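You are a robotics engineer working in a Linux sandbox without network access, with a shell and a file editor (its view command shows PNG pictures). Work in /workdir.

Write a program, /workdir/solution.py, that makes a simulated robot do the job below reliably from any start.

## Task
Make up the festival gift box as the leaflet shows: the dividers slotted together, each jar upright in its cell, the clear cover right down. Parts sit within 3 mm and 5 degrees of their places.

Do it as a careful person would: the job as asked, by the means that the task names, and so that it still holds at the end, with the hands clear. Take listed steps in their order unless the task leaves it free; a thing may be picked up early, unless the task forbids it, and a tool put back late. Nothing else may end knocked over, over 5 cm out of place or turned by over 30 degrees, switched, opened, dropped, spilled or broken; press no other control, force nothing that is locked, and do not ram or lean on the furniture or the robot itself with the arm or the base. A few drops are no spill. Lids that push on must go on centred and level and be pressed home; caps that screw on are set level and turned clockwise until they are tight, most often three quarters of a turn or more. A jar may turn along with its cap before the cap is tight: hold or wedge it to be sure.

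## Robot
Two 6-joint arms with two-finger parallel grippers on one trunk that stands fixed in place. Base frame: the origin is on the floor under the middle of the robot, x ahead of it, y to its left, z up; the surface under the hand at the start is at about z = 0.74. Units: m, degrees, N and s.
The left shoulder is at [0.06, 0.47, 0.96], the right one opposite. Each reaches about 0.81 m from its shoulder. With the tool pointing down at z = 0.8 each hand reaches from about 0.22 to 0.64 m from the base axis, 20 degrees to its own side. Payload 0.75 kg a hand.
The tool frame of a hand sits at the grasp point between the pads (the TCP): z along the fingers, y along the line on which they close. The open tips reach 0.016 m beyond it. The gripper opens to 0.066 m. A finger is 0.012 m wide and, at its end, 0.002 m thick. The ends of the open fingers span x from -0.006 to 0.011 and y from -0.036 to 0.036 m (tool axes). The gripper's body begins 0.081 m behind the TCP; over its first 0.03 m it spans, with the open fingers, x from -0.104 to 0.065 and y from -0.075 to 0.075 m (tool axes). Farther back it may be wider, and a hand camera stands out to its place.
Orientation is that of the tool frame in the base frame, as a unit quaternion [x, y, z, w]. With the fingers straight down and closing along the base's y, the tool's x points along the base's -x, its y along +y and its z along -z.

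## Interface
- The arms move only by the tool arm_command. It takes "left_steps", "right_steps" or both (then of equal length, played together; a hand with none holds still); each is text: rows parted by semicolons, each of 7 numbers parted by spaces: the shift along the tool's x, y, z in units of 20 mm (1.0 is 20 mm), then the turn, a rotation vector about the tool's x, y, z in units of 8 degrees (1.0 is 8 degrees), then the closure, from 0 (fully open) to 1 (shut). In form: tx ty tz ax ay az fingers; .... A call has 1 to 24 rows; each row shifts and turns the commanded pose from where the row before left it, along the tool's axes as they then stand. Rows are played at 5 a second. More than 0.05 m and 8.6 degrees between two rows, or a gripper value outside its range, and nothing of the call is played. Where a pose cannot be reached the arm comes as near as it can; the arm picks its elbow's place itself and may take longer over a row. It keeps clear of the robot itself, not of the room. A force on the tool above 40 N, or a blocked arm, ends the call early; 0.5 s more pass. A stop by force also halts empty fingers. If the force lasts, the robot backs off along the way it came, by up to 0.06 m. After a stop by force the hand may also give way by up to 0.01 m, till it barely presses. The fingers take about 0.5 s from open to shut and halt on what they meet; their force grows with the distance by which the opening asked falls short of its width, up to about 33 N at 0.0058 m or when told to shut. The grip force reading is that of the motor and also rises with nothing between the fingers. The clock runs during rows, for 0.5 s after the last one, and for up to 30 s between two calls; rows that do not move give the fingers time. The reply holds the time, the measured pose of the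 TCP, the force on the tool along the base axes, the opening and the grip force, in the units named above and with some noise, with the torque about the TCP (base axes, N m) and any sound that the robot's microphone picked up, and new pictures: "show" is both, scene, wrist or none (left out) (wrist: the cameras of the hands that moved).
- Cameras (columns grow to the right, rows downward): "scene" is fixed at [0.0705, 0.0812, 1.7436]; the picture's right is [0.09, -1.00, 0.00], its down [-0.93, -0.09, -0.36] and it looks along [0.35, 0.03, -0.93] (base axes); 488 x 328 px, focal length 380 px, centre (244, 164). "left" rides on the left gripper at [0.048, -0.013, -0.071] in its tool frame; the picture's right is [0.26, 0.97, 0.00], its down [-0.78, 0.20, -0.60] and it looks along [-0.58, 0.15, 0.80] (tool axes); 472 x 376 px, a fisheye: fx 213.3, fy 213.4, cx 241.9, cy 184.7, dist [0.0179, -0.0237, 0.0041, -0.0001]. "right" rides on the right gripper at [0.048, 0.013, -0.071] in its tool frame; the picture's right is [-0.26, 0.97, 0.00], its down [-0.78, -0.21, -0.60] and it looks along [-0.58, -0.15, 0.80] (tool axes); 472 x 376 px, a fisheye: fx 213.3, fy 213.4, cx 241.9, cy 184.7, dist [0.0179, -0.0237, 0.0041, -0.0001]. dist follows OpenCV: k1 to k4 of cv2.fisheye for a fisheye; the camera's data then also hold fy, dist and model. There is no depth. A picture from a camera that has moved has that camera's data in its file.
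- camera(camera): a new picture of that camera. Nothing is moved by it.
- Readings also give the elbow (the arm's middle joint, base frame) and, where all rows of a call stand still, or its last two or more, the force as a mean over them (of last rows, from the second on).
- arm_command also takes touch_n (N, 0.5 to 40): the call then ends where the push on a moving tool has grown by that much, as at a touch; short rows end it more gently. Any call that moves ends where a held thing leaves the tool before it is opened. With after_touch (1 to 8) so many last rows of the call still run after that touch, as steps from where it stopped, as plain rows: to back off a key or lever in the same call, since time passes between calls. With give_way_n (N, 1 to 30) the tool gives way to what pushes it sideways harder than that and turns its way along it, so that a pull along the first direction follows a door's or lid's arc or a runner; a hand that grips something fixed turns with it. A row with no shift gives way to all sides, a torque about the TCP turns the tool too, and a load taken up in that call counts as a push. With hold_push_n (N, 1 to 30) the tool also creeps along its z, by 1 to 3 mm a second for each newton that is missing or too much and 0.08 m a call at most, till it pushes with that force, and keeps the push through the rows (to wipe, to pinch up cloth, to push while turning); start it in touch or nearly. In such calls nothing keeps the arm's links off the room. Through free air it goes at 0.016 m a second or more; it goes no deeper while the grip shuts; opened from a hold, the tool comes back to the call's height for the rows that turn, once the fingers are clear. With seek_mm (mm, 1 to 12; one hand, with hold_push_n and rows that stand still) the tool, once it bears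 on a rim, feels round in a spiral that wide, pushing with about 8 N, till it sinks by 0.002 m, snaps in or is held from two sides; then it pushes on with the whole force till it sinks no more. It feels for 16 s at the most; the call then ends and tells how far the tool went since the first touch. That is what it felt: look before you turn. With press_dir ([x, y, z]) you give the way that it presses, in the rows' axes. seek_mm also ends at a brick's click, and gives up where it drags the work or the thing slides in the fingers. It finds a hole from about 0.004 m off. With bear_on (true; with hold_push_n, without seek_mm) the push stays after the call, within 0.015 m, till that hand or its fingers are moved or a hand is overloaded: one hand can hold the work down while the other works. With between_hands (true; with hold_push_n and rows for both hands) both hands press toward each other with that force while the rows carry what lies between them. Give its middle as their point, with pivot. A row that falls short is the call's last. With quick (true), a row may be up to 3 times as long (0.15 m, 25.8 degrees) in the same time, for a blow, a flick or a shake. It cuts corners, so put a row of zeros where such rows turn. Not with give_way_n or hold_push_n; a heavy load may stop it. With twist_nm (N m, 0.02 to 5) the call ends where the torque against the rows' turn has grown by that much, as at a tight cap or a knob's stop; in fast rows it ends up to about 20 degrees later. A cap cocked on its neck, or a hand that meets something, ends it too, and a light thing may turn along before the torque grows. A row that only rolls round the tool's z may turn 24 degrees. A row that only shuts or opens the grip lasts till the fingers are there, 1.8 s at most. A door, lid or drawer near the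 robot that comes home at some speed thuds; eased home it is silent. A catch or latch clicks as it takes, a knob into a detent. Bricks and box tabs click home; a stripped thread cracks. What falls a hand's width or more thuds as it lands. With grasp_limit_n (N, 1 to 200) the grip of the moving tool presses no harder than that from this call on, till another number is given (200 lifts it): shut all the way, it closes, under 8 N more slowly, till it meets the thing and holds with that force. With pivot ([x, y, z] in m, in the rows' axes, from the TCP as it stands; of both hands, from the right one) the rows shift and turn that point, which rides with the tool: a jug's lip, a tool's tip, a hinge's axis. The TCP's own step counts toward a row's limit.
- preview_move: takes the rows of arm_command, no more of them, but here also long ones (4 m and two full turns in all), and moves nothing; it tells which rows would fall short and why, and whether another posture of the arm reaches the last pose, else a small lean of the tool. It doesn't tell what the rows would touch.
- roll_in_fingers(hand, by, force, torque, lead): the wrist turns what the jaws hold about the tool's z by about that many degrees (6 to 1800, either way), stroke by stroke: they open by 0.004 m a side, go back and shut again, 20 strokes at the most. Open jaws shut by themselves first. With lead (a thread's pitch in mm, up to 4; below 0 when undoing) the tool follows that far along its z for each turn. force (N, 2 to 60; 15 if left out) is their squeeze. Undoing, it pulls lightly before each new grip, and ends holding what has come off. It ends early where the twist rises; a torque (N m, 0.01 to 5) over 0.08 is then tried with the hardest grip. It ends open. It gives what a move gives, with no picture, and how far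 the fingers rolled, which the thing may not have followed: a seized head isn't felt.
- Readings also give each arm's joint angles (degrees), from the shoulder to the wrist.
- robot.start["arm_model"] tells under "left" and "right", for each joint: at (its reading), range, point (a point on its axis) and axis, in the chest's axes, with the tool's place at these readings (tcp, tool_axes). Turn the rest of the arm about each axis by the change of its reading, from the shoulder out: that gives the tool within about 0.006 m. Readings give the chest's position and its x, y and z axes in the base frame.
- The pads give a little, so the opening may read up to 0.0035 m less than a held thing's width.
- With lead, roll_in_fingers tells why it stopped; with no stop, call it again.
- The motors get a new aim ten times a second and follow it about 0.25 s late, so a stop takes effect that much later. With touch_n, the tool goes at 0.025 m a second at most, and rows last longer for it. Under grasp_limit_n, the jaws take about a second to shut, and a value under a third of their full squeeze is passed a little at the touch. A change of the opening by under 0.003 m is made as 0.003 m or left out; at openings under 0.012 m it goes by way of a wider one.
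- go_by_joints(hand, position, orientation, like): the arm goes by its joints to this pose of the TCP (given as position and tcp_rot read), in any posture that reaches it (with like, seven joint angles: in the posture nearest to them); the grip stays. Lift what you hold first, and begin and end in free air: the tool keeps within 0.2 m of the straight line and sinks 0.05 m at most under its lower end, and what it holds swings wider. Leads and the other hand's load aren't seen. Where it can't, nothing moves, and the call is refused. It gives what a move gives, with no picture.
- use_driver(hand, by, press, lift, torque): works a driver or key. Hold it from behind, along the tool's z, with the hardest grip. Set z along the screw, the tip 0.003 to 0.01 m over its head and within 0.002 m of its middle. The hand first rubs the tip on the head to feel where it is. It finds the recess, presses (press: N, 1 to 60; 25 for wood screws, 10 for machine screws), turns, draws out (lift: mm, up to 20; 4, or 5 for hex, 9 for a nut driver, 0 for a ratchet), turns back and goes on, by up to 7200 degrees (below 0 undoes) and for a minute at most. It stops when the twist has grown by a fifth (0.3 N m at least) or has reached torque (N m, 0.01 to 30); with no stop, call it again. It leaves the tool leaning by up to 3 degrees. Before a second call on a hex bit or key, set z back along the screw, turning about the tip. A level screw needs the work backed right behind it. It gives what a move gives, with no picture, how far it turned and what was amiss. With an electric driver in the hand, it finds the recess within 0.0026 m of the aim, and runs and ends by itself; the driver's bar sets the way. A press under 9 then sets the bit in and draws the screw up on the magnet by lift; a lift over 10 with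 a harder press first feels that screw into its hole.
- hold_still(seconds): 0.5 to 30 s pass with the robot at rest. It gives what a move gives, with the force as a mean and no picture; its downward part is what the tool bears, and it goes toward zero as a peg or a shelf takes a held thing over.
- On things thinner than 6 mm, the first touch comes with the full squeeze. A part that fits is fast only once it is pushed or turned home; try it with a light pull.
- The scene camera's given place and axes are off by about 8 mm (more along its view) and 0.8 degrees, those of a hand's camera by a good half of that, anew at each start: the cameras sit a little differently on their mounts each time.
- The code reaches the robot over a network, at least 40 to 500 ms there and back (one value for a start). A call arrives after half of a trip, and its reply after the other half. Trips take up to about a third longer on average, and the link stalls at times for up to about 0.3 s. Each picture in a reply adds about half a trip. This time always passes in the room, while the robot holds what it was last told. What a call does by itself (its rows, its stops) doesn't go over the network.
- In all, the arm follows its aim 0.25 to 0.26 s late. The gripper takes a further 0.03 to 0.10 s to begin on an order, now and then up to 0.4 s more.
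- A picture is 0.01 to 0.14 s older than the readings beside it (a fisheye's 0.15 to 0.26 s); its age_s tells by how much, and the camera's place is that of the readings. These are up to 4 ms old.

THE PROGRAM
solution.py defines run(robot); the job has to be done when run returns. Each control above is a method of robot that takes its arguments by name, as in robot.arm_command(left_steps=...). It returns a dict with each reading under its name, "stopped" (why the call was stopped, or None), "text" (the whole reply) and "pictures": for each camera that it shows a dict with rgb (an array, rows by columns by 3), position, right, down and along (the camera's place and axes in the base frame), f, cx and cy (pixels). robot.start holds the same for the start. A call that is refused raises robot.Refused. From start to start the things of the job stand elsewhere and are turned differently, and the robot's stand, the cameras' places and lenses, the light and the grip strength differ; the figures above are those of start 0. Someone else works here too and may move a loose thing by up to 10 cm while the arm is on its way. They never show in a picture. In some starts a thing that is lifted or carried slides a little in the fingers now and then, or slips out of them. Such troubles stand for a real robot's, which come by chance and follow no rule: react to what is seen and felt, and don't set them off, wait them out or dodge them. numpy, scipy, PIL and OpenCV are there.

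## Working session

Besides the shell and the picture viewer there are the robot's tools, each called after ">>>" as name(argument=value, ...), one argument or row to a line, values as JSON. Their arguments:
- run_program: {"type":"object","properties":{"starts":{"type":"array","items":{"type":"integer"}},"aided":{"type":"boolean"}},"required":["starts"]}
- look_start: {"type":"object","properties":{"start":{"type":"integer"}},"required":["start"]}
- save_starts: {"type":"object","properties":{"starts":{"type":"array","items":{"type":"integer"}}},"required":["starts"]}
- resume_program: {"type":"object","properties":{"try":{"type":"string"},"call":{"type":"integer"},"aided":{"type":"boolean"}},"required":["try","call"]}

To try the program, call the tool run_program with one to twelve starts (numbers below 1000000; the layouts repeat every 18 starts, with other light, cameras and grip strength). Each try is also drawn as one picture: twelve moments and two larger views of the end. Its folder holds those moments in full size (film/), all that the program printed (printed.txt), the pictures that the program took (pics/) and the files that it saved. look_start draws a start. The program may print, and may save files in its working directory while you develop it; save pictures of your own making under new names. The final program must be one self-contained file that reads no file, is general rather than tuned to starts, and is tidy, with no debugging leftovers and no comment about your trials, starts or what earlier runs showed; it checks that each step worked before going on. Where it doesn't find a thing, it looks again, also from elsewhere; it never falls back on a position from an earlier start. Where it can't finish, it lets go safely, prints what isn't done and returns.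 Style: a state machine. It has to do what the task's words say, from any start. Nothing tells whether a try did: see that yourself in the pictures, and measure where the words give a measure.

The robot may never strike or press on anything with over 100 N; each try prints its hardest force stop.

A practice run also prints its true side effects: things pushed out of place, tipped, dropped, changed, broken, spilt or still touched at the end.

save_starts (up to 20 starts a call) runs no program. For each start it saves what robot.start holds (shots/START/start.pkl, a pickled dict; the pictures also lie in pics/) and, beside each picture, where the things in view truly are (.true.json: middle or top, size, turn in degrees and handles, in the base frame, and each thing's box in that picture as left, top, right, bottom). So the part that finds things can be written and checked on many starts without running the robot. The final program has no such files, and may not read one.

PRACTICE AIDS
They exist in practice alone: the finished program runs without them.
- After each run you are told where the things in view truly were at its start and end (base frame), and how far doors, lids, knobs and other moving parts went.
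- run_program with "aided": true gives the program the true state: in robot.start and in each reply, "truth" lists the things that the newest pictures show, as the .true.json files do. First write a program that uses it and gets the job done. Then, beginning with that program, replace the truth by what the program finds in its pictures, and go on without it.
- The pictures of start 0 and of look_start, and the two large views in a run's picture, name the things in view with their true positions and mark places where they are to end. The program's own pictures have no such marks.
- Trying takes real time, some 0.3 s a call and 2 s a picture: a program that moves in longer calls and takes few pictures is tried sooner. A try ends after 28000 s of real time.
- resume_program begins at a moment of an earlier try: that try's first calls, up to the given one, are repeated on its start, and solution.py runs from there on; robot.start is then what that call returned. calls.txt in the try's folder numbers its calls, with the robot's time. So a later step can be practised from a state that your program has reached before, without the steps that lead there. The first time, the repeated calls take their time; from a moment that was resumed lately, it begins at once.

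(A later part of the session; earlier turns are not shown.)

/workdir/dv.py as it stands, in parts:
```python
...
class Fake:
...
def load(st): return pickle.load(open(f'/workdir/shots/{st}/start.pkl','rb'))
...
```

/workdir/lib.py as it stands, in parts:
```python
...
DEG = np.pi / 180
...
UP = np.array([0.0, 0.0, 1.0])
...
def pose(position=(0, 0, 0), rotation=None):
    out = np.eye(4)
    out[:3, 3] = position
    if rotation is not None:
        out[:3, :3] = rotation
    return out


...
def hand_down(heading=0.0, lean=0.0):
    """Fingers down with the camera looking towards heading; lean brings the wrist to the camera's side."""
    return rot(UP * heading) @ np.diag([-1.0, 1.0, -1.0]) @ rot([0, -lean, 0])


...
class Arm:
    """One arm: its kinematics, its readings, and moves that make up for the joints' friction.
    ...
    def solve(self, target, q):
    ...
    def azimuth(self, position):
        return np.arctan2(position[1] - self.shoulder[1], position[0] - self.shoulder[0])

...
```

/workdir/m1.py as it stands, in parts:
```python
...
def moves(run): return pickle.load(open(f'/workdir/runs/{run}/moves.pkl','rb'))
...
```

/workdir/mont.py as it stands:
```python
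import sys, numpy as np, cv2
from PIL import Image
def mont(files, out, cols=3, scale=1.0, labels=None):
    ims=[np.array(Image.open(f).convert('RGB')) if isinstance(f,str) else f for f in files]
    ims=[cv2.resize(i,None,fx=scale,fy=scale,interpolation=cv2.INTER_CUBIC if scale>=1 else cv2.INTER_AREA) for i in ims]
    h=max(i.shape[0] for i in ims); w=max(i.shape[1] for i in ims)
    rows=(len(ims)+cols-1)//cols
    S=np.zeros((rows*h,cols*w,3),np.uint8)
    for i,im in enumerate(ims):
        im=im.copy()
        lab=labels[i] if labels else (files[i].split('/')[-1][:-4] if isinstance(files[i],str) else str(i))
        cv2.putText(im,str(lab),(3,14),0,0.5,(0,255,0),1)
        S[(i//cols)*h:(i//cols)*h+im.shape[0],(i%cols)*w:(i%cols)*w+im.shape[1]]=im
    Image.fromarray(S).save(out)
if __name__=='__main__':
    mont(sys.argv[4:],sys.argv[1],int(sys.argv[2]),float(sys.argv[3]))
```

View /workdir/v/a.png

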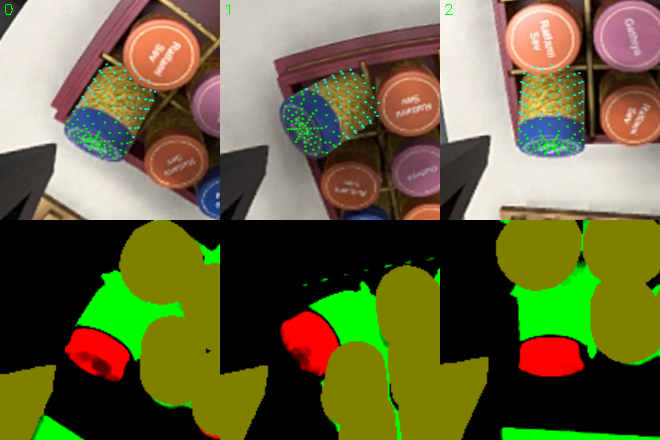

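```bash
cd /workdir && python3 - <<'E'
from dv import *
F={True:[],False:[]}
for f in glob.glob('runs/0[12][269]_start*/moves.pkl'):
    if '204' in f or '/012' in f: continue
    for m in pickle.load(open(f,'rb')):
        if 'free' in m and 'F' in m: F[m['free']].append((m['F'][2],f.split('/')[1],m['call']))
for k in F:
    z=np.array([x[0] for x in F[k]]); print(k,len(z),np.percentile(z,[0,1,50,99,99.9,100]),sorted(F[k])[-6:])
d=load(0); arm=Arm(Fake(d),'left')
for spot in ((0.35,0.23),(0.49,0.23),(0.35,0.38),(0.49,0.42),(0.5,0.03)):
    p=np.array([*spot,0.793]); az=arm.azimuth(p); out=[]
    for off in (0,30,50,70,-50):
        q=arm.solve(pose(p+UP*0.1,hand_down(az,0.1)),arm.q); mn=999
        try:
            for s in np.linspace(0,1,20):
                q=arm.solve(pose(p+UP*0.1*(1-s),hand_down(az+off*DEG*min(1,2*s),min(1,2*s)*45*DEG)),q); mn=min(mn,abs(q[4]/DEG))
            out.append((off,round(mn),(q[3:]/DEG).round().astype(int).tolist()))
        except Trouble: out.append((off,'x'))
    print(spot,out)
E
```

```text
True 6250 [-4.7  -3.   -0.9   1.75  5.4   8.7 ] [(5.6, '019_start59', 261), (5.8, '019_start59', 260), (8.1, '019_start31', 152), (8.6, '019_start59', 263), (8.7, '019_start59', 262), (8.7, '022_start202', 158)]
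False 2640 [-4.8  -3.2  -1.1   2.26  7.17 12.3 ] [(5.5, '022_start208', 379), (5.8, '019_start59', 271), (6.7, '019_start15', 264), (8.0, '019_start15', 263), (10.9, '019_start59', 264), (12.3, '019_start15', 262)]
(0.35, 0.23) [(0, 3, [0, -29, 0]), (30, 19, [-115, 34, 155]), (50, 28, [-83, 42, 144]), (70, 35, [-61, 54, 140]), (-50, 28, [83, 42, -144])]
(0.49, 0.23) [(0, 2, [0, -14, 0]), (30, 24, [-96, 28, 128]), (50, 35, [-71, 43, 122]), (70, 43, [-56, 59, 122]), (-50, 35, [71, 43, -122])]
(0.35, 0.38) [(0, 3, [0, -40, 0]), (30, 19, [-120, 39, 168]), (50, 27, [-87, 44, 157]), (70, 33, [-63, 52, 151]), (-50, 27, [87, 44, -157])]
(0.49, 0.42) [(0, 1, [0, -22, 0]), (30, 21, [-107, 30, 143]), (50, 31, [-78, 42, 134]), (70, 38, [-59, 56, 132]), (-50, 31, [78, 42, -134])]Traceback (most recent call last):
  File "<stdin>", line 13, in <module>
  File "/workdir/lib.py", line 794, in solve
    raise Trouble(f"the {self.side} arm cannot reach there")
lib.Trouble: the left arm cannot reach there
```

```bash
cd /workdir && wc -l src/*.py && cat src/60_job.py
```

```text
   74 src/10_geometry.py
  316 src/20_view.py
   35 src/25_plan.py
  289 src/30_things.py
  226 src/40_arm.py
  110 src/50_scene.py
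  768 src/60_job.py
 1818 total


# ---------------------------------------------------------------- the job

TRAVEL_Z = TABLE_Z + 135 * MM
PITCH = 2 * GROOVE_AT
DEPTH = RIM - FLOOR
WALL_MIDDLE = (WALL_IN + WALL_OUT) / 2
PAD = np.array([3.0, 0.0, 0.0]) * MM
CELLS = ([("pink", (0, 0))] + [("orange", cell) for cell in ((0, -1), (1, 0), (-1, 0), (0, 1))]
         + [("blue", cell) for cell in ((1, -1), (-1, -1), (1, 1), (-1, 1))])
DIVIDER_GRIP = np.array([-PITCH, 0, HEIGHT]) * MM
WEAVE = ((0.5, -1.5), (-1.5, 1.5), (-3.5, -1.5), (-5.5, 1), (-7, 0))  # mm over the rim, mm aside
BOW = UP * BOW_TOP * MM


def apart(a, b):
    """The level distance (mm) between two poses."""
    return np.linalg.norm(a[:2, 3] - b[:2, 3]) / MM


def rectangle(place, half):
    """Points round a level rectangle."""
    t = np.linspace(-1, 1, 25)
    edges = np.vstack([np.c_[t, t * 0 + s] for s in (-1, 1)] + [np.c_[t * 0 + s, t] for s in (-1, 1)])
    return apply(place, np.c_[edges * half * MM, np.zeros(len(edges))])


def gap(place, points):
    """How far (mm) the points stay from the plinth of a box in that place."""
    return np.abs(apply(inv(place), points)[:, :2]).max(1).min() / MM - PLINTH


def between(a, b, share):
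    return flat(*(a[:3, 3] + share * (b[:3, 3] - a[:3, 3])), yaw_of(a) + share * wrap(yaw_of(b) - yaw_of(a)))


def grasp(point, heading, lean, depth):
    """The tool's pose with the fingertips that many mm under a point, and the pads astride it."""
    rotation = hand_down(heading, lean)
    tips = rotation @ (PAD + [0, 0, 16 * MM])
    return pose(point - tips + rotation[:, 2] * depth * MM / np.cos(lean), rotation)


def divider_seat(number):
    """Where a divider belongs in the box: 0 and 1 with their slots up, 2 and 3 across them."""
    return flat(0, 0, 0, number // 2 * 90 * DEG) @ pose(np.array([0, GROOVE_AT * (1 - number % 2 * 2), FLOOR]) * MM)


def lid_seat(number):
    """Where a jar's lid belongs in the box, turned to a diagonal, where the fingers have room."""
    return flat(*np.r_[np.array(CELLS[number][1]) * PITCH, FLOOR + JAR_HEIGHT] * MM, 45 * DEG)


COVER_SEAT = pose(UP * PLINTH_TOP * MM)


def rack_place(number):
    return flat(RACK[number] * MM, 0, BOARD_TOP * MM, 90 * DEG)


def by_corners(near, far):
    """A divider's pose in its seat's frame from its lower corners: near (along, aside, up), far (aside, up); mm."""
    rotation = rot(UP * (far[0] - near[1]) / LENGTH) @ rot([0, (near[2] - far[1]) / LENGTH, 0])
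    return pose((np.array(near) - [LENGTH / 2, 0, 0]) * MM, rotation) @ pose((LENGTH / 2 * MM, 0, 0))


def shifts(t, points):
    """How far (mm) the pose shifts these points (mm)."""
    return apply(t, np.array(points) * MM) / MM - points


DIVIDER_CORNERS = [(-LENGTH / 2, 0, 0), (LENGTH / 2, 0, 0)]
JAR_ENDS = [(0, 0, 0), (0, 0, -JAR_HEIGHT)]
COVER_CORNERS = [(x, y, 0) for x in (-COVER_HALF, COVER_HALF) for y in (-COVER_HALF, COVER_HALF)]


class Load:
    """A part for a hand: its model, its seat in the box, the covariance of its slips and the state that seats it.

    `held` is its pose in the tool's frame; a `watcher` is the other hand, looking on."""

    def __init__(self, arm, model, seat, slip, state, number=None, watcher=None):
        self.arm, self.model, self.seat, self.slip, self.state = arm, model, seat, slip, state
        self.number, self.watcher = number, watcher
        self.held = self.origin = self.width = self.rack = None
        self.setbacks = 0


class Job:
    """Each state is a method that returns the next one, or raises Trouble."""

    def __init__(self, robot):
        self.arms = self.left, self.right = Arm(robot, "left"), Arm(robot, "right")
        self.start = robot.start
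        self.scene = Scene(self.arms, ["box", "board"])
        self.racked = dict.fromkeys(range(4))  # place in the rack: slots up?
        self.seated = []  # the dividers that are right down
        self.unchecked = None  # the divider or cover that was let go at the box and is not yet seen to be down
        self.jars = []  # (paint, top of the lid) of the jars outside the box
        self.filled = {}  # cell: top of the lid in the box
        self.centrings = [0] * len(CELLS)
        self.inspected = self.covered = False
        self.box = self.tray = self.cover = self.load = None
        self.busy = self.left  # the arm that last went for a thing
        self.pulls = 0
        self.models = {}

    def progress(self):
        return len(self.seated) + len(self.filled) + self.covered

    def off_centre(self, number):
        return np.linalg.norm((self.filled[number] - lid_seat(number)[:3, 3])[:2]) / MM

    def undone(self):
        missing = [f"divider {k + 1} is not seated" for k in range(4) if k not in self.seated]
        for k, (paint, cell) in enumerate(CELLS):
            if k not in self.filled or self.off_centre(k) > 3:
                missing.append(f"the {paint} jar is not in its place in cell {cell}")
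        return missing + ([] if self.covered else ["the cover is not right down"])

    # ---- moving about

    def travel(self, arm, target, within=None):
        """Up, across and down to the target."""
        here, load = arm.tool(), self.load
        height = TRAVEL_Z + (25 * MM if load and load.arm is arm and isinstance(load.model, Cover) else 0)
        stops = [arm.within_reach(raised(t, (height - t[2, 3]) / MM)) for t in (here, target)
                 if t[2, 3] < height - 8 * MM and apart(here, target) > 15] + [target]
        arm.reach(*stops, within=within) if within else arm.move(*stops)

    def other(self, arm):
        return self.left if arm is self.right else self.right

    def make_room(self, arm, place, room=330):
        """Parks the other hand if it is within that many mm of the place."""
        if apart(self.other(arm).tool(), place) < room:
            self.park(self.other(arm))

    def park(self, arm):
        position = np.array([0.27, 0.75 * arm.shoulder[1], 0.98])
        target = pose(position, hand_down(arm.azimuth(position)))
        if arm.miss(target) > 40:
            arm.opening = OPEN
            self.travel(arm, target)

    @staticmethod
    def vantage(arm, point, distance, turn, least, ahead=14):
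        """The tool's pose that has the point that many mm from the camera and degrees ahead of the fingers."""
        for lean in np.arange(least * DEG, MOST_LEAN + 10 * DEG, 2 * DEG):
            rotation = hand_down(arm.azimuth(point) + turn * DEG, lean)
            ray = rotation @ [-np.sin(ahead * DEG), 0, np.cos(ahead * DEG)]
            target = pose(point - ray * distance * MM - rotation @ arm.mount[:3, 3], rotation)
            target[2, 3] = max(target[2, 3], TRAVEL_Z - 5 * MM)
            if arm.stretch(target) < REACH:
                break
        return arm.within_reach(target)

    def look(self, arm, point, distance, turn=0, lean=6):
        """A picture of the point from that many mm away, with the hand turned and leant by that many degrees."""
        target = self.vantage(arm, point, distance, turn, lean)
        self.make_room(arm, target)
        self.travel(arm, target)
        return arm.view()

    def post(self, arm):
        """Puts the idle hand where it sees the box from the side."""
        target = self.vantage(arm, raised(self.box, 25)[:3, 3], 330, 10 * np.sign(arm.shoulder[1]), 32, 22)
        if arm.miss(target) > 25:
            arm.opening = OPEN
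            self.travel(arm, target)

    def nearer(self, point):
        return min(self.arms, key=lambda arm: np.linalg.norm(point - arm.shoulder))

    @staticmethod
    def lean_for(arm, places, point, height):
        """The lean with which a hand, headed along their x, reaches that point of these places and that much higher."""
        return max(3 * DEG, *(arm.lean_for(apply(t, point) + UP * height * MM, yaw_of(t)) for t in places))

    def divider_hand(self, source, seat):
        """The lean and the arm that suit carrying a divider between these places, and the places as it faces them."""
        options = []
        for arm in self.arms:
            places = [arm.facing(source), arm.facing(seat)]
            options.append((self.lean_for(arm, places, DIVIDER_GRIP, 50), arm, places))
        return min(options, key=lambda option: option[0])

    # ---- seeing

    def model(self, blocks):
        key = repr(blocks)
        if key not in self.models:
            self.models[key] = Solid(blocks)
        return self.models[key]

    def contents(self):
        """Blocks without paint for what stands in the box."""
        blocks = []
        for number in self.seated:
            ends = np.array([(-LENGTH, -THICKNESS, 0), (LENGTH, THICKNESS, 2 * HEIGHT)]) / 2
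            blocks.append((*(apply(divider_seat(number), ends * MM) / MM).round(2), ""))
        for number in self.filled:
            top = lid_seat(number)[:3, 3] / MM
            blocks += [(top - [a, b, JAR_HEIGHT], top + [a, b, 1], "") for a, b in ((23, 10), (10, 23), (19, 19))]
        return blocks

    def box_solid(self):
        return self.model(box_blocks() + self.contents())

    def see_box(self, view):
        lids = [(CELLS[number][0], point) for number, point in self.filled.items()]
        place = self.scene.sight(view, "box", Packed(self.box_solid(), lids), search_box, 0.25)
        if place is not None:
            self.box = place = camera_of(view) @ place
        return place

    def see_board(self, view):
        place = self.scene.sight(view, "board", self.model(board_blocks(self.racked)), search_board, 0.4)
        return None if place is None else camera_of(view) @ place

    @staticmethod
    def fit(view, model, guess, covariance, least):
        """The fit of a thing that is about where it is guessed (in the camera's frame), or None."""
        fit = best_fit(view, model, guess, covariance, reaches_for(view, guess, covariance, 60), 4)
        note("see", view, fit)
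        return fit if fit.share > least and fit.support > 12 else None

    def see(self, view, model, guess, covariance, least):
        return self.see_best(view, model, [guess], covariance, least)

    def see_best(self, view, model, guesses, covariance, least):
        """The pose that the picture supports best among fits from these guesses, or None."""
        fits = [self.fit(view, model, inv(camera_of(view)) @ guess, covariance, least) for guess in guesses]
        fit = max(filter(None, fits), key=lambda fit: fit.support - fit.surprise, default=None)
        return None if fit is None else camera_of(view) @ fit.pose

    def see_cover(self, view):
        guesses = [search_cover(view, camera_of(view), height) for height in (BOARD_TOP, RIM + 10)]
        cover = self.see_best(view, Cover(), [t for t in guesses if t is not None], spread(8, 8, 8, 3, 3, 4), 0.45)
        self.cover = self.cover if cover is None else cover

    def see_packed(self, view, numbers):
        """Where the lids of the jars in these cells are in the box; those that are not seen are left out."""
        box, lids = self.see_box(view), {}
        for k in numbers if box is not None else ():
            lid = self.see(view, Lid(CELLS[k][0]), box @ lid_seat(k), spread(2, 2, 0.5, 0.5, 0.5, 0.1), 0.3)
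            if lid is not None:
                lids[k] = (inv(box) @ lid)[:3, 3]
        return lids

    def packed_lids(self):
        return [apply(self.scene.where("box"), point) for point in self.filled.values()]

    def see_jars(self, view):
        for paint, point in search_lids(view, camera_of(view), TRAY_FLOOR + JAR_HEIGHT):
            if all(np.linalg.norm(point - lid) > 30 * MM for lid in self.packed_lids()):
                lid = self.see(view, Lid(paint), pose(point), spread(4, 4, 3, 1, 1, 0.1), 0.3)
                if lid is not None:
                    self.forget_jar(lid[:3, 3])
                    self.jars.append((paint, lid[:3, 3]))

    def forget_jar(self, point):
        self.jars = [jar for jar in self.jars if np.linalg.norm(jar[1] - point) > 35 * MM]

    def see_all(self, view):
        self.see_box(view)
        self.see_board(view)
        self.see_jars(view)
        self.see_cover(view)

    def search(self, what, found, near=None):
        """Looks from one place after another until found() holds."""
        points = ([] if near is None else [near]) + [np.array([0.44, y, TABLE_Z]) for y in (0.33, 0.08, -0.1, -0.28)]
        for turn in (0, 35, -35):
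            for point in points:
                if found():
                    return
                self.see_all(self.look(self.nearer(point), point, 280, turn))
        if not found():
            raise Missing(f"cannot find {what}")

    # ---- handling

    def pick(self, load, place, hold, see, opening, force, widths):
        """Comes down on a thing in steps, with see(view, place) telling anew where it is, and grips it."""
        arm = self.busy = load.arm
        self.make_room(arm, place)
        self.make_room(arm, self.box, 120 if load.watcher else 330)
        arm.opening = opening
        for height, within in ((70, 5), (28, 3), (0, 1.3)):
            target = raised(place @ hold, height)
            self.travel(arm, target, within) if height else arm.reach(target, within=within, step=12)
            place = see(arm.view(), place)
            if place is None or arm.miss(raised(place @ hold, height)) > 4 + height / 2:
                raise Trouble("a thing is not where it was")
        arm.grip(0, grasp_limit_n=force)
        note("grip", arm.width)
        if not widths[0] < arm.width < widths[1]:
            raise Trouble("the grip missed")
        load.origin, load.width, load.held = arm.tool(), arm.width, inv(arm.tool()) @ place
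        load.held[1, 3] -= apply(load.held, hold[:3, 3])[1]
        self.load = load

    def goal(self, offset):
        """The tool's pose that brings the load to that offset from its seat."""
        return self.box @ self.load.seat @ offset @ inv(self.load.held)

    def offset(self):
        return inv(self.box @ self.load.seat) @ self.load.arm.tool() @ self.load.held

    def watch(self):
        """Looks at the box and the load; returns the load's offset from its seat."""
        load = self.load
        views = [arm.view() for arm in (load.watcher, load.arm) if arm]
        boxes = [self.see_box(view) for view in views]
        if any(box is None for box in boxes):
            raise Trouble("the box is not where it was")
        tool, covariance = load.arm.tool(views[-1].q), load.slip
        for view, box in zip(views, boxes):
            box = inv(camera_of(view)) @ box
            to_camera = box @ inv(self.box) @ tool
            model = Screened(load.model, self.box_solid(), box) if load.watcher else load.model
            fit = self.fit(view, model, to_camera @ load.held, covariance, 0.4)
            if fit is None and view is views[0]:
< truncated lines 335-472 >
...t kind is in sight")
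        self.racked[rack] = self.racked.pop(rack)  # If this one fails, the others come first.
        board = self.scene.where("board")
        load, place, hold = self.divider_load(board @ rack_place(rack))
        on_board, load.rack = inv(board) @ place, rack

        def see(view, _):
            board = self.see_board(view)
            if board is not None and self.racked[rack] is None:
                gold, broken = top_edge(view, inv(camera_of(view)) @ board @ on_board)
                note("edge", gold, broken)
                if gold > 0.3:
                    self.racked[rack] = broken > 0.25
                else:
                    del self.racked[rack]
            return board @ on_board if board is not None and self.racked.get(rack) == slots_up else None

        self.pick(load, place, hold, see, 20, 200, (1, 4.5))
        del self.racked[rack]
        self.scene.loosen("board", 3)
        load.arm.rise(22, free=False)
        return self.seat_divider

    def dip(self, far):
        """Brings the near or the far lower corner of the divider into its groove; the far one weaves its way down."""
        def tilted(up, aside):
            if far:
                return by_corners((-1.3, 0, DEPTH - 7), (aside, DEPTH + up))
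            return by_corners((0.7, aside, DEPTH + up), (aside, DEPTH + 10 + up))

        side = 1
        for attempt in range(6):
            if not far or attempt % 2 == 0:
                self.load.arm.reach(self.goal(tilted(3, 0)), within=0.8, step=6, free=not far)
            way = WEAVE if far else [(-5.5, 0 if attempt < 2 else -0.6)]
            offset = self.nudge(*(tilted(up, side * aside) for up, aside in way), step=2 if far else 5)
            along, aside, height = shifts(offset, DIVIDER_CORNERS)[int(far)]
            note("dip", int(far), along, aside, height)
            if along > 2.3:
                raise Trouble("the divider has slid out of its groove")
            if height < DEPTH - 3:
                return
            side = np.sign(aside)
        raise Trouble("the divider does not enter its groove")

    def seat_divider(self):
        """Dips one lower corner into its groove, then the other, and lowers the divider."""
        self.hover(by_corners((0, 0, DEPTH + 35), (0, DEPTH + 35)), 5)
        self.hover(by_corners((0.7, 0, DEPTH + 8), (0, DEPTH + 14)), 1.5)
        self.dip(far=False)
        self.dip(far=True)
        for height in (HEIGHT / 2 + 3, HEIGHT / 2 - 6, 0.5):
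            along, aside, _ = self.offset()[:3, 3] / MM
            along, aside = along - np.clip(along + 0.5, -0.4, 1.5), aside - np.clip(aside / 2, -0.5, 0.5)
            highest = shifts(self.nudge(pose(np.array([along, aside, height]) * MM)), DIVIDER_CORNERS)[:, 2].max()
            if highest > DEPTH - 1:
                raise Trouble("the divider rests on the rim")
            if highest > height + 6:
                break  # It binds in the hand; between open fingers it slides down its grooves.
        self.unchecked = self.load
        self.release(14)
        return self.check_divider

    def see_divider(self, view, load):
        """The offset from its seat of a divider in the box, which is right down or caught on the slots or the rim."""
        if self.see_box(view) is None:
            return None
        heights = ((0, 0), (HEIGHT / 2, HEIGHT / 2), (5, DEPTH), (DEPTH, 5), (DEPTH, DEPTH))
        guesses = [self.box @ load.seat @ by_corners((0, 0, near), (0, far)) for near, far in heights]
        model = Screened(load.model, self.box_solid(), inv(camera_of(view)) @ self.box)
        place = self.see_best(view, model, guesses, spread(1, 0.35, 3, 0.4, 2, 0.25), 0.27)
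        return None if place is None else inv(self.box @ load.seat) @ place

    def check_divider(self):
        """Takes the divider up again unless it is seen to be right down."""
        load = self.unchecked
        self.post(load.watcher)
        for turn in (None, 0, 25, -25):
            view = load.watcher.view() if turn is None else self.look(load.watcher, self.box[:3, 3], 230, turn, 30)
            offset = self.see_divider(view, load)
            note("placed", None if offset is None else shifts(offset, DIVIDER_CORNERS).ravel())
            if offset is not None and shifts(offset, DIVIDER_CORNERS)[:, 2].max() < 4:
                self.seated.append(load.number)
                self.unchecked = None
                return self.next_part
            if offset is not None and turn is not None:
                break
        else:
            raise Trouble("the divider is not seen in the box")
        self.post(load.watcher)
        load, place, hold = self.divider_load(self.box @ load.seat @ offset)
        in_box = inv(self.box) @ place
        self.pick(load, place, hold, lambda view, _: None if self.see_box(view) is None else self.box @ in_box,
                  20, 200, (1, 4.5))
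        raise Trouble("the divider was not right down")

    def jar_load(self, number, point, turns):
        """The jar for that cell as a load, its place as the hand faces it, and the hand's pose on it."""
        others = np.array([jar[1] for jar in self.jars] + self.packed_lids() + [(9, 9, 9)])
        others = others[np.linalg.norm(others - point, axis=1) > JAR_RADIUS * MM]
        options = []
        for arm in self.arms:
            seat = arm.facing(self.box @ lid_seat(number), 90 * DEG)
            for yaw in turns(arm, seat):
                place = flat(*point, yaw)
                fingers = apply(place, np.array([(0, 36, 0), (0, -36, 0)]) * MM)
                room = np.linalg.norm((others[:, None] - fingers)[..., :2], axis=-1).min() / MM - JAR_RADIUS
                lean = self.lean_for(arm, [place, seat], 0 * UP, 60)
                cost = lean + 0.05 * abs(wrap(yaw - yaw_of(seat))) + max(0, 14 - room) * 3 * DEG
                options.append((cost, lean, arm, place, seat))
        _, lean, arm, place, seat = min(options, key=lambda option: option[0])
        load = Load(arm, Lid(CELLS[number][0]), inv(self.box) @ seat, spread(2, 0.6, 2, 0.6, 2, 0.1), self.seat_jar,
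                    number)
        return load, place, grasp(0 * UP, 0, lean, 18)

    def pick_jar(self, load, place, hold):
        def see(view, place):
            if gap(self.box, place[None, :3, 3]) < 0:
                self.see_box(view)
            guesses = [place] + [pose(point) for paint, point in search_lids(view, camera_of(view), TRAY_FLOOR + JAR_HEIGHT)
                                 if paint == load.model.paint and apart(pose(point), place) < 25]
            lid = self.see_best(view, load.model, guesses, spread(5, 5, 3, 0.7, 0.7, 0.1), 0.3)
            return None if lid is None else flat(*lid[:3, 3], yaw_of(place))

        self.pick(load, place, hold, see, 62, 22, (40, 47))

    def fetch_jar(self):
        number = next(k for k in range(len(CELLS)) if k not in self.filled)
        paint = CELLS[number][0]
        self.search(f"a jar with a {paint} lid", lambda: any(jar[0] == paint for jar in self.jars), self.tray.mean(0))
        seat = self.box @ lid_seat(number)
        point = min((jar[1] for jar in self.jars if jar[0] == paint), key=lambda point: apart(pose(point), seat))
        self.forget_jar(point)
        self.pick_jar(*self.jar_load(number, point, lambda arm, _: arm.azimuth(point) + np.arange(-90, 91, 10) * DEG))
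        self.load.arm.rise(15, free=False)
        return self.seat_jar

    def seat_jar(self):
        self.hover(pose(UP * (JAR_HEIGHT + 14) * MM), 5)
        self.hover(pose(UP * (DEPTH + 6) * MM), 1.0)
        if self.nudge(pose(UP * (DEPTH - 12) * MM))[2, 3] > (DEPTH - 5) * MM:
            raise Trouble("the jar does not enter its cell")
        return self.set_jar_down

    def set_jar_down(self):
        load = self.load
        for _ in range(5):
            load.arm.reach(self.goal(pose(UP * 3 * MM)), within=0.9, step=8)
            off = shifts(self.nudge(pose(-UP * 0.7 * MM)), JAR_ENDS)
            if off[0, 2] < 1.3 and np.linalg.norm(off[:, :2], axis=1).max() < 1.4:
                break
        point = (load.seat @ self.offset())[:3, 3]
        lids = self.see_packed(self.release(60).view(), [load.number])
        self.filled[load.number] = lids.get(load.number, point)
        self.inspected = False
        note("placed", (self.filled[load.number] - load.seat[:3, 3]) / MM, load.number in lids)
        return self.next_part

    def astray(self):
        """A cell whose jar is worth setting nearer to the middle; the one that was set last is held to a finer limit."""
        for k in self.filled:
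            limit = 2 + 0.2 * self.centrings[k] if k == list(self.filled)[-1] and not self.inspected else 2.7
            if self.off_centre(k) > limit and self.centrings[k] < 5:
                return k
        return None

    def centre_jar(self):
        number = self.astray()
        self.centrings[number] += 1
        point = apply(self.box, self.filled[number])
        self.pick_jar(*self.jar_load(number, point, lambda _, seat: [yaw_of(seat)]))
        del self.filled[number]
        self.load.arm.rise(3, free=False)
        self.watch()
        return self.set_jar_down

    def inspect(self):
        """Measures all the jars in the box from several sides."""
        seen = {k: [] for k in self.filled}
        point = raised(self.box, JAR_HEIGHT)[:3, 3]
        for count, turn in enumerate((30, -30, 0, 60, -60)):
            if count < 2 or not all(seen.values()):
                for k, lid in self.see_packed(self.look(self.nearer(point), point, 200, turn), seen).items():
                    seen[k].append(lid)
        self.filled = {k: np.mean(lids, 0) for k, lids in seen.items() if lids}
        note("inspect", np.array([(self.filled[k] - lid_seat(k)[:3, 3])[:2] / MM for k in self.filled]).round(1).ravel())
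        if len(self.filled) < len(CELLS):
            raise Trouble("a jar does not stand in its cell")
        self.inspected = True
        return self.next_part

    def fetch_cover(self):
        self.search("the cover", lambda: self.cover is not None, self.scene.where("board")[:3, 3])
        turn = flat(0, 0, 0, 45 * DEG)
        arm = self.nearer(self.cover[:3, 3])
        places = [arm.facing(t @ turn, 90 * DEG) for t in (self.cover, self.box @ COVER_SEAT)]
        lean = self.lean_for(arm, places, BOW, 70)
        place, seat = (t @ inv(turn) for t in places)
        self.cover = None

        def see(view, place):
            return self.see(view, Cover(), place, spread(6, 6, 4, 2, 2, 3), 0.45)

        load = Load(arm, Cover(), inv(self.box) @ seat, spread(2, 2, 3, 2, 2, 2), self.seat_cover)
        self.pick(load, place, grasp(BOW, 45 * DEG, lean + 3 * DEG, 19), see, OPEN, 200, (33, 45))
        arm.rise(40, free=False)
        return self.seat_cover

    def seat_cover(self):
        self.hover(pose(UP * (JAR_HEIGHT + 25) * MM), 5)
        self.hover(pose(UP * (RIM + 4) * MM), 0.9)
        for height in (RIM - 12, 8, -1.5):
            for _ in range(3):
                if shifts(self.nudge(pose(UP * height * MM)), COVER_CORNERS)[:, 2].max() < max(height + 4, 2):
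                    break
            else:
                raise Trouble("the cover does not go down")
        self.unchecked = self.load
        self.release(OPEN)
        return self.check_cover

    def check_cover(self):
        load, cover = self.unchecked, None
        for turn in (None, 35, -35):
            view = load.arm.view() if turn is None else self.look(load.arm, apply(self.box, BOW / 2), 250, turn)
            if self.see_box(view) is None:
                continue
            guesses = [raised(self.box @ load.seat, height) for height in (0, RIM / 2, RIM)]
            cover = self.see_best(view, load.model, guesses, spread(3, 3, 4, 3, 3, 2), 0.45)
            if cover is not None:
                off = shifts(inv(self.box @ load.seat) @ cover, COVER_CORNERS)
                note("placed", off.ravel())
                if off[:, 2].mean() < 2.5 and off[:, 2].max() < 4:
                    self.covered, self.unchecked = True, None
                    return self.next_part
        self.cover, self.unchecked = cover, None
        raise Trouble("the cover is not seen to be right down")

    def finish(self):
        for arm in self.arms:
            self.park(arm)

    def holding(self):
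        load = self.load
        return load is not None and load.arm.width > 1 and abs(load.arm.width - load.width) < 1 + 0.1 * load.width

    @staticmethod
    def let_go(arm):
        arm.grip(max(arm.opening, min(arm.width + 12, OPEN)))
        arm.rise(np.clip((TRAVEL_Z - arm.tool()[2, 3]) / MM, 5, 45), free=False)
        arm.opening = OPEN

    def put_back(self):
        """Sets the load down where it was taken from."""
        load = self.load
        self.make_room(load.arm, load.origin)
        self.travel(load.arm, raised(load.origin, 25), 2)
        load.arm.reach(raised(load.origin, 1), within=1.0, step=8, free=False)
        self.release(min(load.width + 15, OPEN))
        if load.rack is not None:
            self.racked[load.rack] = load.number < 2
        self.see_all(self.look(load.arm, load.origin[:3, 3] * [1, 1, 0] + UP * TABLE_Z, 260))
        return self.pull_box

    def recover(self):
        """After a setback: goes on with the load if the hand still has it, else lets go and looks about."""
        load = self.load
        if self.holding():
            load.arm.rise(max(10, (TRAVEL_Z - load.arm.tool()[2, 3]) / MM), free=False)
            load.setbacks += 1
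            return load.state if load.setbacks < 4 else self.put_back
        self.load, arm = None, self.busy
        under = arm.tool()[:3, 3] * [1, 1, 0] + UP * TABLE_Z
        self.let_go(arm)
        self.see_all(self.look(arm, under, 260))
        if load is not None:
            note("DROPPED")
            for turn in (40, -40):
                self.see_all(self.look(load.arm, under, 260, turn))
            if load.rack is not None and gap(self.box, under[None]) < 0:
                self.unchecked = load
            elif load.rack is not None:
                self.racked[load.rack] = None
        return self.survey if self.tray is None else self.pull_box

    def give_up(self):
        if self.holding():
            self.put_back()
        self.let_go(self.busy)
        return self.finish


def run(robot):
    job = Job(robot)
    state, setbacks = job.survey, [0] * 15
    while state:
        note("state", state.__name__)
        try:
            state = state()
        except (Trouble, robot.Refused, np.linalg.LinAlgError) as trouble:
            print("Setback:", trouble)
            note("TROUBLE", str(trouble))
            setbacks[job.progress()] += getattr(trouble, "weight", 1)
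            count = setbacks[job.progress()]
            state = job.recover if count < 10 else job.give_up if count < 16 else None
    print("Not done: " + "; ".join(job.undone()) if job.undone() else "The gift box is made up.")
```

```bash
cd /workdir && cat src/40_arm.py src/50_scene.py
```

```text
# ---------------------------------------------------------------- the arms

OPEN = 66.0
REACH, WRIST, MOST_LEAN = 0.580, 0.2, 42 * DEG
ROW = np.repeat([20 * MM, 8 * DEG], 3)
JOINTS = [0, 1, 3, 4, 5, 6]
MASSES = np.array([0.8, 0.9, 0.9])
DEAD_BAND = np.array([0.17, 1.15, 0.48, 0.14, 0.19, 0.28]) * DEG


class Trouble(Exception):
    """A step did not work."""

    weight = 1


class Missing(Trouble):
    """A search of the whole table was in vain."""

    weight = 4


class Arm:
    """One arm: its kinematics, its readings, and moves that make up for the joints' friction.

    `errors` (joint offsets, sag under load, camera mount) turn read poses into true ones; the Scene learns them."""

    ERROR_SIGMAS = np.r_[np.array([1.0, 1.0, 1.0, 2.5, 2.5, 2.5]) * DEG, np.array([0.1, 0.1, 0.3]) * DEG,
                         np.array([4, 4, 7]) * MM, np.full(3, 0.5 * DEG)]

    def __init__(self, robot, side):
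        self.robot, self.side = robot, side
        start, model = robot.start, robot.start["arm_model"][side]
        chest = pose(start["chest position"], np.array(start["chest axes"]).T)
        self.zero = np.radians(model["at"])[JOINTS]
        self.limits = np.radians(model["range"])[JOINTS]
        self.points = apply(chest, np.array(model["point"])[JOINTS])
        self.axes = unit(np.array(model["axis"])[JOINTS] @ chest[:3, :3].T)
        self.tip = chest @ pose(model["tcp"], Rotation.from_matrix(np.array(model["tool_axes"]).T).as_matrix())
        self.shoulder = self.points[1]
        self.errors = np.zeros(len(self.ERROR_SIGMAS))
        self.white = None
        view = View(start["pictures"][side])
        self.mount = inv(self.read_pose(start)) @ view.read_pose
        self.take(start)
        self.command, self.opening = self.read_pose(start), OPEN
        # Per joint: where the dead band of (command - angle) is centred, its half width, and their covariance.
        self.band = np.c_[np.zeros(6), DEAD_BAND]
        self.band_cov = np.array([np.diag([0.4 * DEG, 0.3 * width]) ** 2 for width in DEAD_BAND])

    # ---- kinematics

    def chain(self, q):
        """The tool's pose, its Jacobian and the joints' gravity torques."""
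        turn, shift, axes, points = np.eye(3), np.zeros(3), [], []
        for axis, point, angle in zip(self.axes, self.points, q - self.zero):
            axes.append(turn @ axis)
            points.append(turn @ point + shift)
            turn = turn @ rot(axis * angle)
            shift = points[-1] - turn @ point
        tool, axes, points = pose(shift, turn) @ self.tip, np.array(axes), np.array(points)
        centres = (points[[1, 2, 4]] + [points[2], points[4], tool[:3, 3]]) / 2
        levers = centres[None] - points[:, None]
        moments = (axes[:, 1, None] * levers[..., 0] - axes[:, 0, None] * levers[..., 1]) * 9.81 * MASSES
        torques = (moments * (np.arange(6)[:, None] < [2, 4, 6])).sum(1)
        return tool, np.vstack([np.cross(axes, tool[:3, 3] - points).T, axes.T]), torques

    def solve(self, target, q):
        scale = np.repeat([1, 0.2], 3)
        for _ in range(40):
            tool, jacobian, _ = self.chain(q)
            error = np.r_[target[:3, 3] - tool[:3, 3], rotvec(target[:3, :3] @ tool[:3, :3].T)] * scale
            if np.linalg.norm(error) < 1e-6:
                return q
            jacobian = jacobian * scale[:, None]
            step = np.linalg.solve(jacobian.T @ jacobian + 1e-6 * np.eye(6), jacobian.T @ error)
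            q = q + step * min(1, 0.3 / np.abs(step).max())
        raise Trouble(f"the {self.side} arm cannot reach there")

    def bend(self, q, errors):
        """True less read joint angles."""
        bend = errors[:6].copy()
        bend[[1, 2, 4]] += errors[6:9] * self.chain(q)[2][[1, 2, 4]]
        return bend

    def tool(self, q=None, errors=None):
        q, errors = self.q if q is None else q, self.errors if errors is None else errors
        return self.chain(q + self.bend(q, errors))[0]

    def lens(self, errors=None):
        """The camera's pose in the tool's frame."""
        return self.mount @ to_pose((self.errors if errors is None else errors)[9:])

    def joints_for(self, target, q):
        """The readings at which the tool is truly at the target."""
        true = self.solve(target, q + self.bend(q, self.errors))
        q = true - self.bend(true, self.errors)
        if ((q < self.limits[:, 0]) | (q > self.limits[:, 1])).any():
            raise Trouble(f"the {self.side} arm's joints cannot go there")
        return q

    def stretch(self, target):
        return np.linalg.norm(apply(target, [0, 0, -WRIST]) - self.shoulder)

    def azimuth(self, position):
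        return np.arctan2(position[1] - self.shoulder[1], position[0] - self.shoulder[0])

    def lean_for(self, position, heading):
        """The least lean with which the hand reaches the position; beyond MOST_LEAN if none does."""
        leans, offset = np.arange(0, MOST_LEAN, DEG), position - self.shoulder
        ahead = offset[0] * np.cos(heading) + offset[1] * np.sin(heading)
        stretches = np.sqrt(offset @ offset + WRIST ** 2 + 2 * WRIST * (np.cos(leans) * offset[2] - np.sin(leans) * ahead))
        if stretches.min() > REACH:
            return MOST_LEAN + (stretches.min() - REACH) / WRIST
        return leans[np.argmax(stretches <= REACH)]

    def facing(self, place, period=np.pi):
        """The place, turned by a multiple of the period so that its x points away from the shoulder."""
        off = yaw_of(place) - self.azimuth(place[:3, 3])
        return place @ flat(0, 0, 0, wrap(off, period) - off)

    # ---- readings

    def read_pose(self, reply):
        return pose(reply[self.side + "_position"], Rotation.from_quat(reply[self.side + "_tcp_rot"]).as_matrix())

    def take(self, reply):
        self.q = self.solve(self.read_pose(reply), np.radians(reply[self.side + "_joint angles"])[JOINTS])
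        self.width = reply[self.side + "_gripper_width"] / MM
        self.stopped = reply.get("stopped")

    def view(self, reply=None):
        """A new picture from the hand's camera, or the one in the reply."""
        reply = reply or self.robot.camera(camera=self.side)
        view = View(reply["pictures"][self.side], self.white)
        view.arm, view.q, view.opening = self, self.solve(view.read_pose @ inv(self.mount), self.q), self.width
        self.white = view.white
        return view

    # ---- moves

    def slack(self, q, direction):
        """What the command must lead the joints by to move them in these directions (-1 to 1)."""
        extra = np.array([0, 0.16 * DEG * (self.chain(q)[2][1] - 8), 0, 0, 0, 0])
        return self.band[:, 0] - extra + direction * np.maximum(self.band[:, 1] + extra, 0)

    def learn(self, direction, shortfall):
        """A Kalman step for each joint's dead band."""
        for j in np.nonzero(np.abs(direction) > 0.99)[0]:
            h = np.array([1.0, direction[j]])
            gain = self.band_cov[j] @ h / (h @ self.band_cov[j] @ h + (0.12 * DEG) ** 2)
            self.band[j] += gain * np.clip(shortfall[j], -2 * DEG, 2 * DEG)
            self.band_cov[j] -= np.outer(gain, h @ self.band_cov[j])

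    def play(self, commands, **options):
        """Sends joint commands as rows."""
        rows, command = [], self.command
        for q in commands:
            aim, parts = self.chain(q)[0], 2
            while parts > 1:
                row = to_six(inv(command) @ aim) / ROW
                parts = 1 + int(max(np.linalg.norm(row[:3]) / 2.4, np.linalg.norm(row[3:])))
                rows.append(row / parts)
                command = command @ to_pose(row / parts * ROW)
        for first in range(0, len(rows), 24):
            part = np.round(rows[first:first + 24], 5)
            text = "; ".join(" ".join(f"{value:.5f}" for value in (*row, 1 - self.opening / OPEN)) for row in part)
            reply = self.robot.arm_command(**{self.side + "_steps": text}, **options)
            self.take(reply)
            for row in part:
                self.command = self.command @ to_pose(row * ROW)
            if self.stopped:
                self.command = self.read_pose(reply)
                self.band_cov[:, 0, 0] += DEAD_BAND ** 2
                raise Trouble(f"the {self.side} arm was stopped: {self.stopped}")

    def move(self, *targets, step=30.0, free=True):
        """Straight through true poses, at most `step` mm a row. In free air the arm learns its friction."""
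        path, directions, start = [self.q], [], self.tool()
        for target in targets:
            shift, turn = target[:3, 3] - start[:3, 3], rotvec(start[:3, :3].T @ target[:3, :3])
            count = int(np.ceil(1.5 * max(np.linalg.norm(shift) / (step * MM),
                                          np.linalg.norm(turn) / (min(step / 4, 6.5) * DEG), 0.1)))
            shares = np.linspace(0, 1, count + 1)
            shares = shares * shares * (3 - 2 * shares)
            for share, part in zip(shares[1:], np.diff(shares)):
                path.append(self.joints_for(pose(start[:3, 3] + shift * share, start[:3, :3] @ rot(turn * share)),
                                            path[-1]))
                directions.append(np.clip((path[-1] - path[-2]) / part / (0.07 * DEG), -1, 1))
            start = target
        commands = [q + self.slack(q, direction) for q, direction in zip(path, [0.8 * directions[0]] + directions)]
        self.band_cov[:, 0, 0] += (0.03 * DEG) ** 2 + (0.008 * np.abs(np.diff(path, axis=0)).sum()) ** 2 / 4
        self.band_cov[:, 1, 1] += (0.02 * DEAD_BAND) ** 2
        self.play(commands + [commands[-1]] * 2 + [path[-1] + self.slack(path[-1], 0)])
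        if self.miss(targets[-1]) > 25:
            self.grip(self.opening)
            raise Trouble(f"the {self.side} arm falls short")
        if free:
            self.learn(directions[-1], path[-1] - self.q)

    def miss(self, target):
        """How far (mm) the tool, or what lies within a hand's width of it, is off the target; height counts less."""
        tool = self.tool()
        shift, turn = tool[:3, 3] - target[:3, 3], rotvec(tool[:3, :3] @ target[:3, :3].T)
        return np.linalg.norm(np.r_[shift * [1, 1, 0.3], 0.06 * turn]) / MM

    def reach(self, *targets, within=1.0, step=30.0, free=True):
        self.move(*targets, step=step, free=free)
        for _ in range(4 if free else 2):
            if self.miss(targets[-1]) < within:
                break
            self.move(targets[-1], step=10, free=free)

    def within_reach(self, target):
        """The pose, drawn towards the shoulder if the arm is too short for it."""
        inward = unit((self.shoulder - target[:3, 3]) * [1, 1, 0])
        return pose(inward * max(0, self.stretch(target) - REACH - 12 * MM)) @ target

    def rise(self, height, free=True):
        self.move(self.within_reach(raised(self.tool(), height)), step=14, free=free)

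    def grip(self, opening, **options):
        self.opening = opening
        self.play([self.q + self.slack(self.q, 0)] * 4, **options)


# ---------------------------------------------------------------- what is known of the scene

def camera_of(view, errors=None):
    return view.arm.tool(view.q, errors) @ view.arm.lens(errors)


def reaches_for(view, guess, covariance, size):
    """Shrinking search widths (pixels) for a model of that size (mm) with that uncertainty."""
    sigmas = np.sqrt(np.diag(covariance))
    doubt = (sigmas[:3].max() + 0.5 * size * MM * sigmas[3:].max()) * view.focal[0] / np.linalg.norm(guess[:3, 3])
    return [reach for reach in (30, 24, 18, 12, 8, 5) if reach < 2.5 * doubt] + [4, 3, 2, 2]


class Scene:
    """One Kalman filter for the errors of both arms and the level poses of the landmarks."""

    SLOP = spread(0.6, 0.6, 0.6, 0.2, 0.2, 0.2)

    def __init__(self, arms, landmarks):
        count = len(Arm.ERROR_SIGMAS)
        self.slots = {arm: np.arange(count) + k * count for k, arm in enumerate(arms)}
        self.slots.update({name: np.arange(3) + len(arms) * count + 3 * k for k, name in enumerate(landmarks)})
        self.state = np.zeros(len(arms) * count + 3 * len(landmarks))
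        self.cov = np.diag(np.r_[np.tile(Arm.ERROR_SIGMAS, len(arms)), np.ones(3 * len(landmarks))] ** 2)
        self.found = set()

    def where(self, name, state=None):
        x, y, yaw = (self.state if state is None else state)[self.slots[name]]
        return flat(x, y, TABLE_Z, yaw)

    def put(self, name, place, doubt=15.0):
        """Starts a landmark anew, within about that many mm."""
        slot = self.slots[name]
        self.state[slot] = place[0, 3], place[1, 3], yaw_of(place)
        self.cov[slot], self.cov[:, slot] = 0, 0
        self.found.add(name)
        self.loosen(name, doubt)

    def loosen(self, name, doubt):
        """The landmark may have been nudged by about that many mm."""
        slot = self.slots[name]
        self.cov[slot, slot] += (doubt * MM * np.array([1, 1, 5])) ** 2

    def slopes(self, predict, slots, state):
        back, out = inv(predict(state)), np.zeros((6, len(state)))
        for k in slots:
            out[:, k] = to_six(back @ predict(state + 1e-6 * (np.arange(len(state)) == k))) / 1e-6
        return out

    def absorb(self, arm, predict, slots, fit):
        noise = np.linalg.inv(fit.info + 1e-3 * np.eye(6)) + self.SLOP
        state = self.state
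        for _ in range(2):
            h = self.slopes(predict, slots, state)
            gain = self.cov @ h.T @ np.linalg.inv(h @ self.cov @ h.T + noise)
            state = self.state + gain @ (to_six(inv(predict(state)) @ fit.pose) + h @ (state - self.state))
        self.state, self.cov = state, self.cov - gain @ h @ self.cov
        self.cov = (self.cov + self.cov.T) / 2
        self.cov[self.slots[arm], self.slots[arm]] += (0.015 * Arm.ERROR_SIGMAS) ** 2 * (np.arange(15) < 6)
        for each in self.slots:
            if isinstance(each, Arm):
                each.errors = self.state[self.slots[each]]

    def fit(self, view, model, predict, slots, size, tries):
        """Fits the model where it is predicted."""
        h = self.slopes(predict, slots, self.state)
        guess, covariance = predict(self.state), h @ self.cov @ h.T + 4 * self.SLOP
        reaches = reaches_for(view, guess, covariance, size)
        fit = best_fit(view, model, guess, covariance, reaches, tries if len(reaches) > 5 else 1)
        note("measure", view, fit)
        return fit

    def measure_fingers(self, view):
        slot = self.slots[view.arm]

        def predict(state):
            return inv(view.arm.lens(state[slot]))

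        fit = self.fit(view, Fingers(view.opening), predict, slot[9:], 30, 3)
        if fit.share > 0.6:
            self.absorb(view.arm, predict, slot[9:], fit)

    def sight(self, view, name, model, finder, least):
        """The landmark's pose in the camera's frame, or None. It is searched for if it fits badly where it was."""
        slots = np.r_[self.slots[view.arm], self.slots[name]]

        def predict(state):
            return inv(camera_of(view, state[self.slots[view.arm]])) @ self.where(name, state)

        def sound(fit, share):
            return fit is not None and fit.share > share and fit.support > 50 and fit.surprise < 40

        fit = self.fit(view, model, predict, slots, 100, 4) if name in self.found else None
        before = self.where(name) if fit else None
        for place in [] if sound(fit, 0.55) else [finder(view, camera_of(view), before), before]:
            if place is None or (place is before and sound(fit, least)):
                continue
            kept = self.state.copy(), self.cov.copy(), set(self.found)
            self.put(name, place, 5 if place is before else 15)
            other = self.fit(view, model, predict, slots, 100, 4)
            if sound(other, least + 0.1) and (not sound(fit, least) or other.support > 1.2 * fit.support):
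                fit = other
            else:
                self.state, self.cov, self.found = kept
        if not sound(fit, least):
            return None
        self.absorb(view.arm, predict, slots, fit)
        return fit.pose
```

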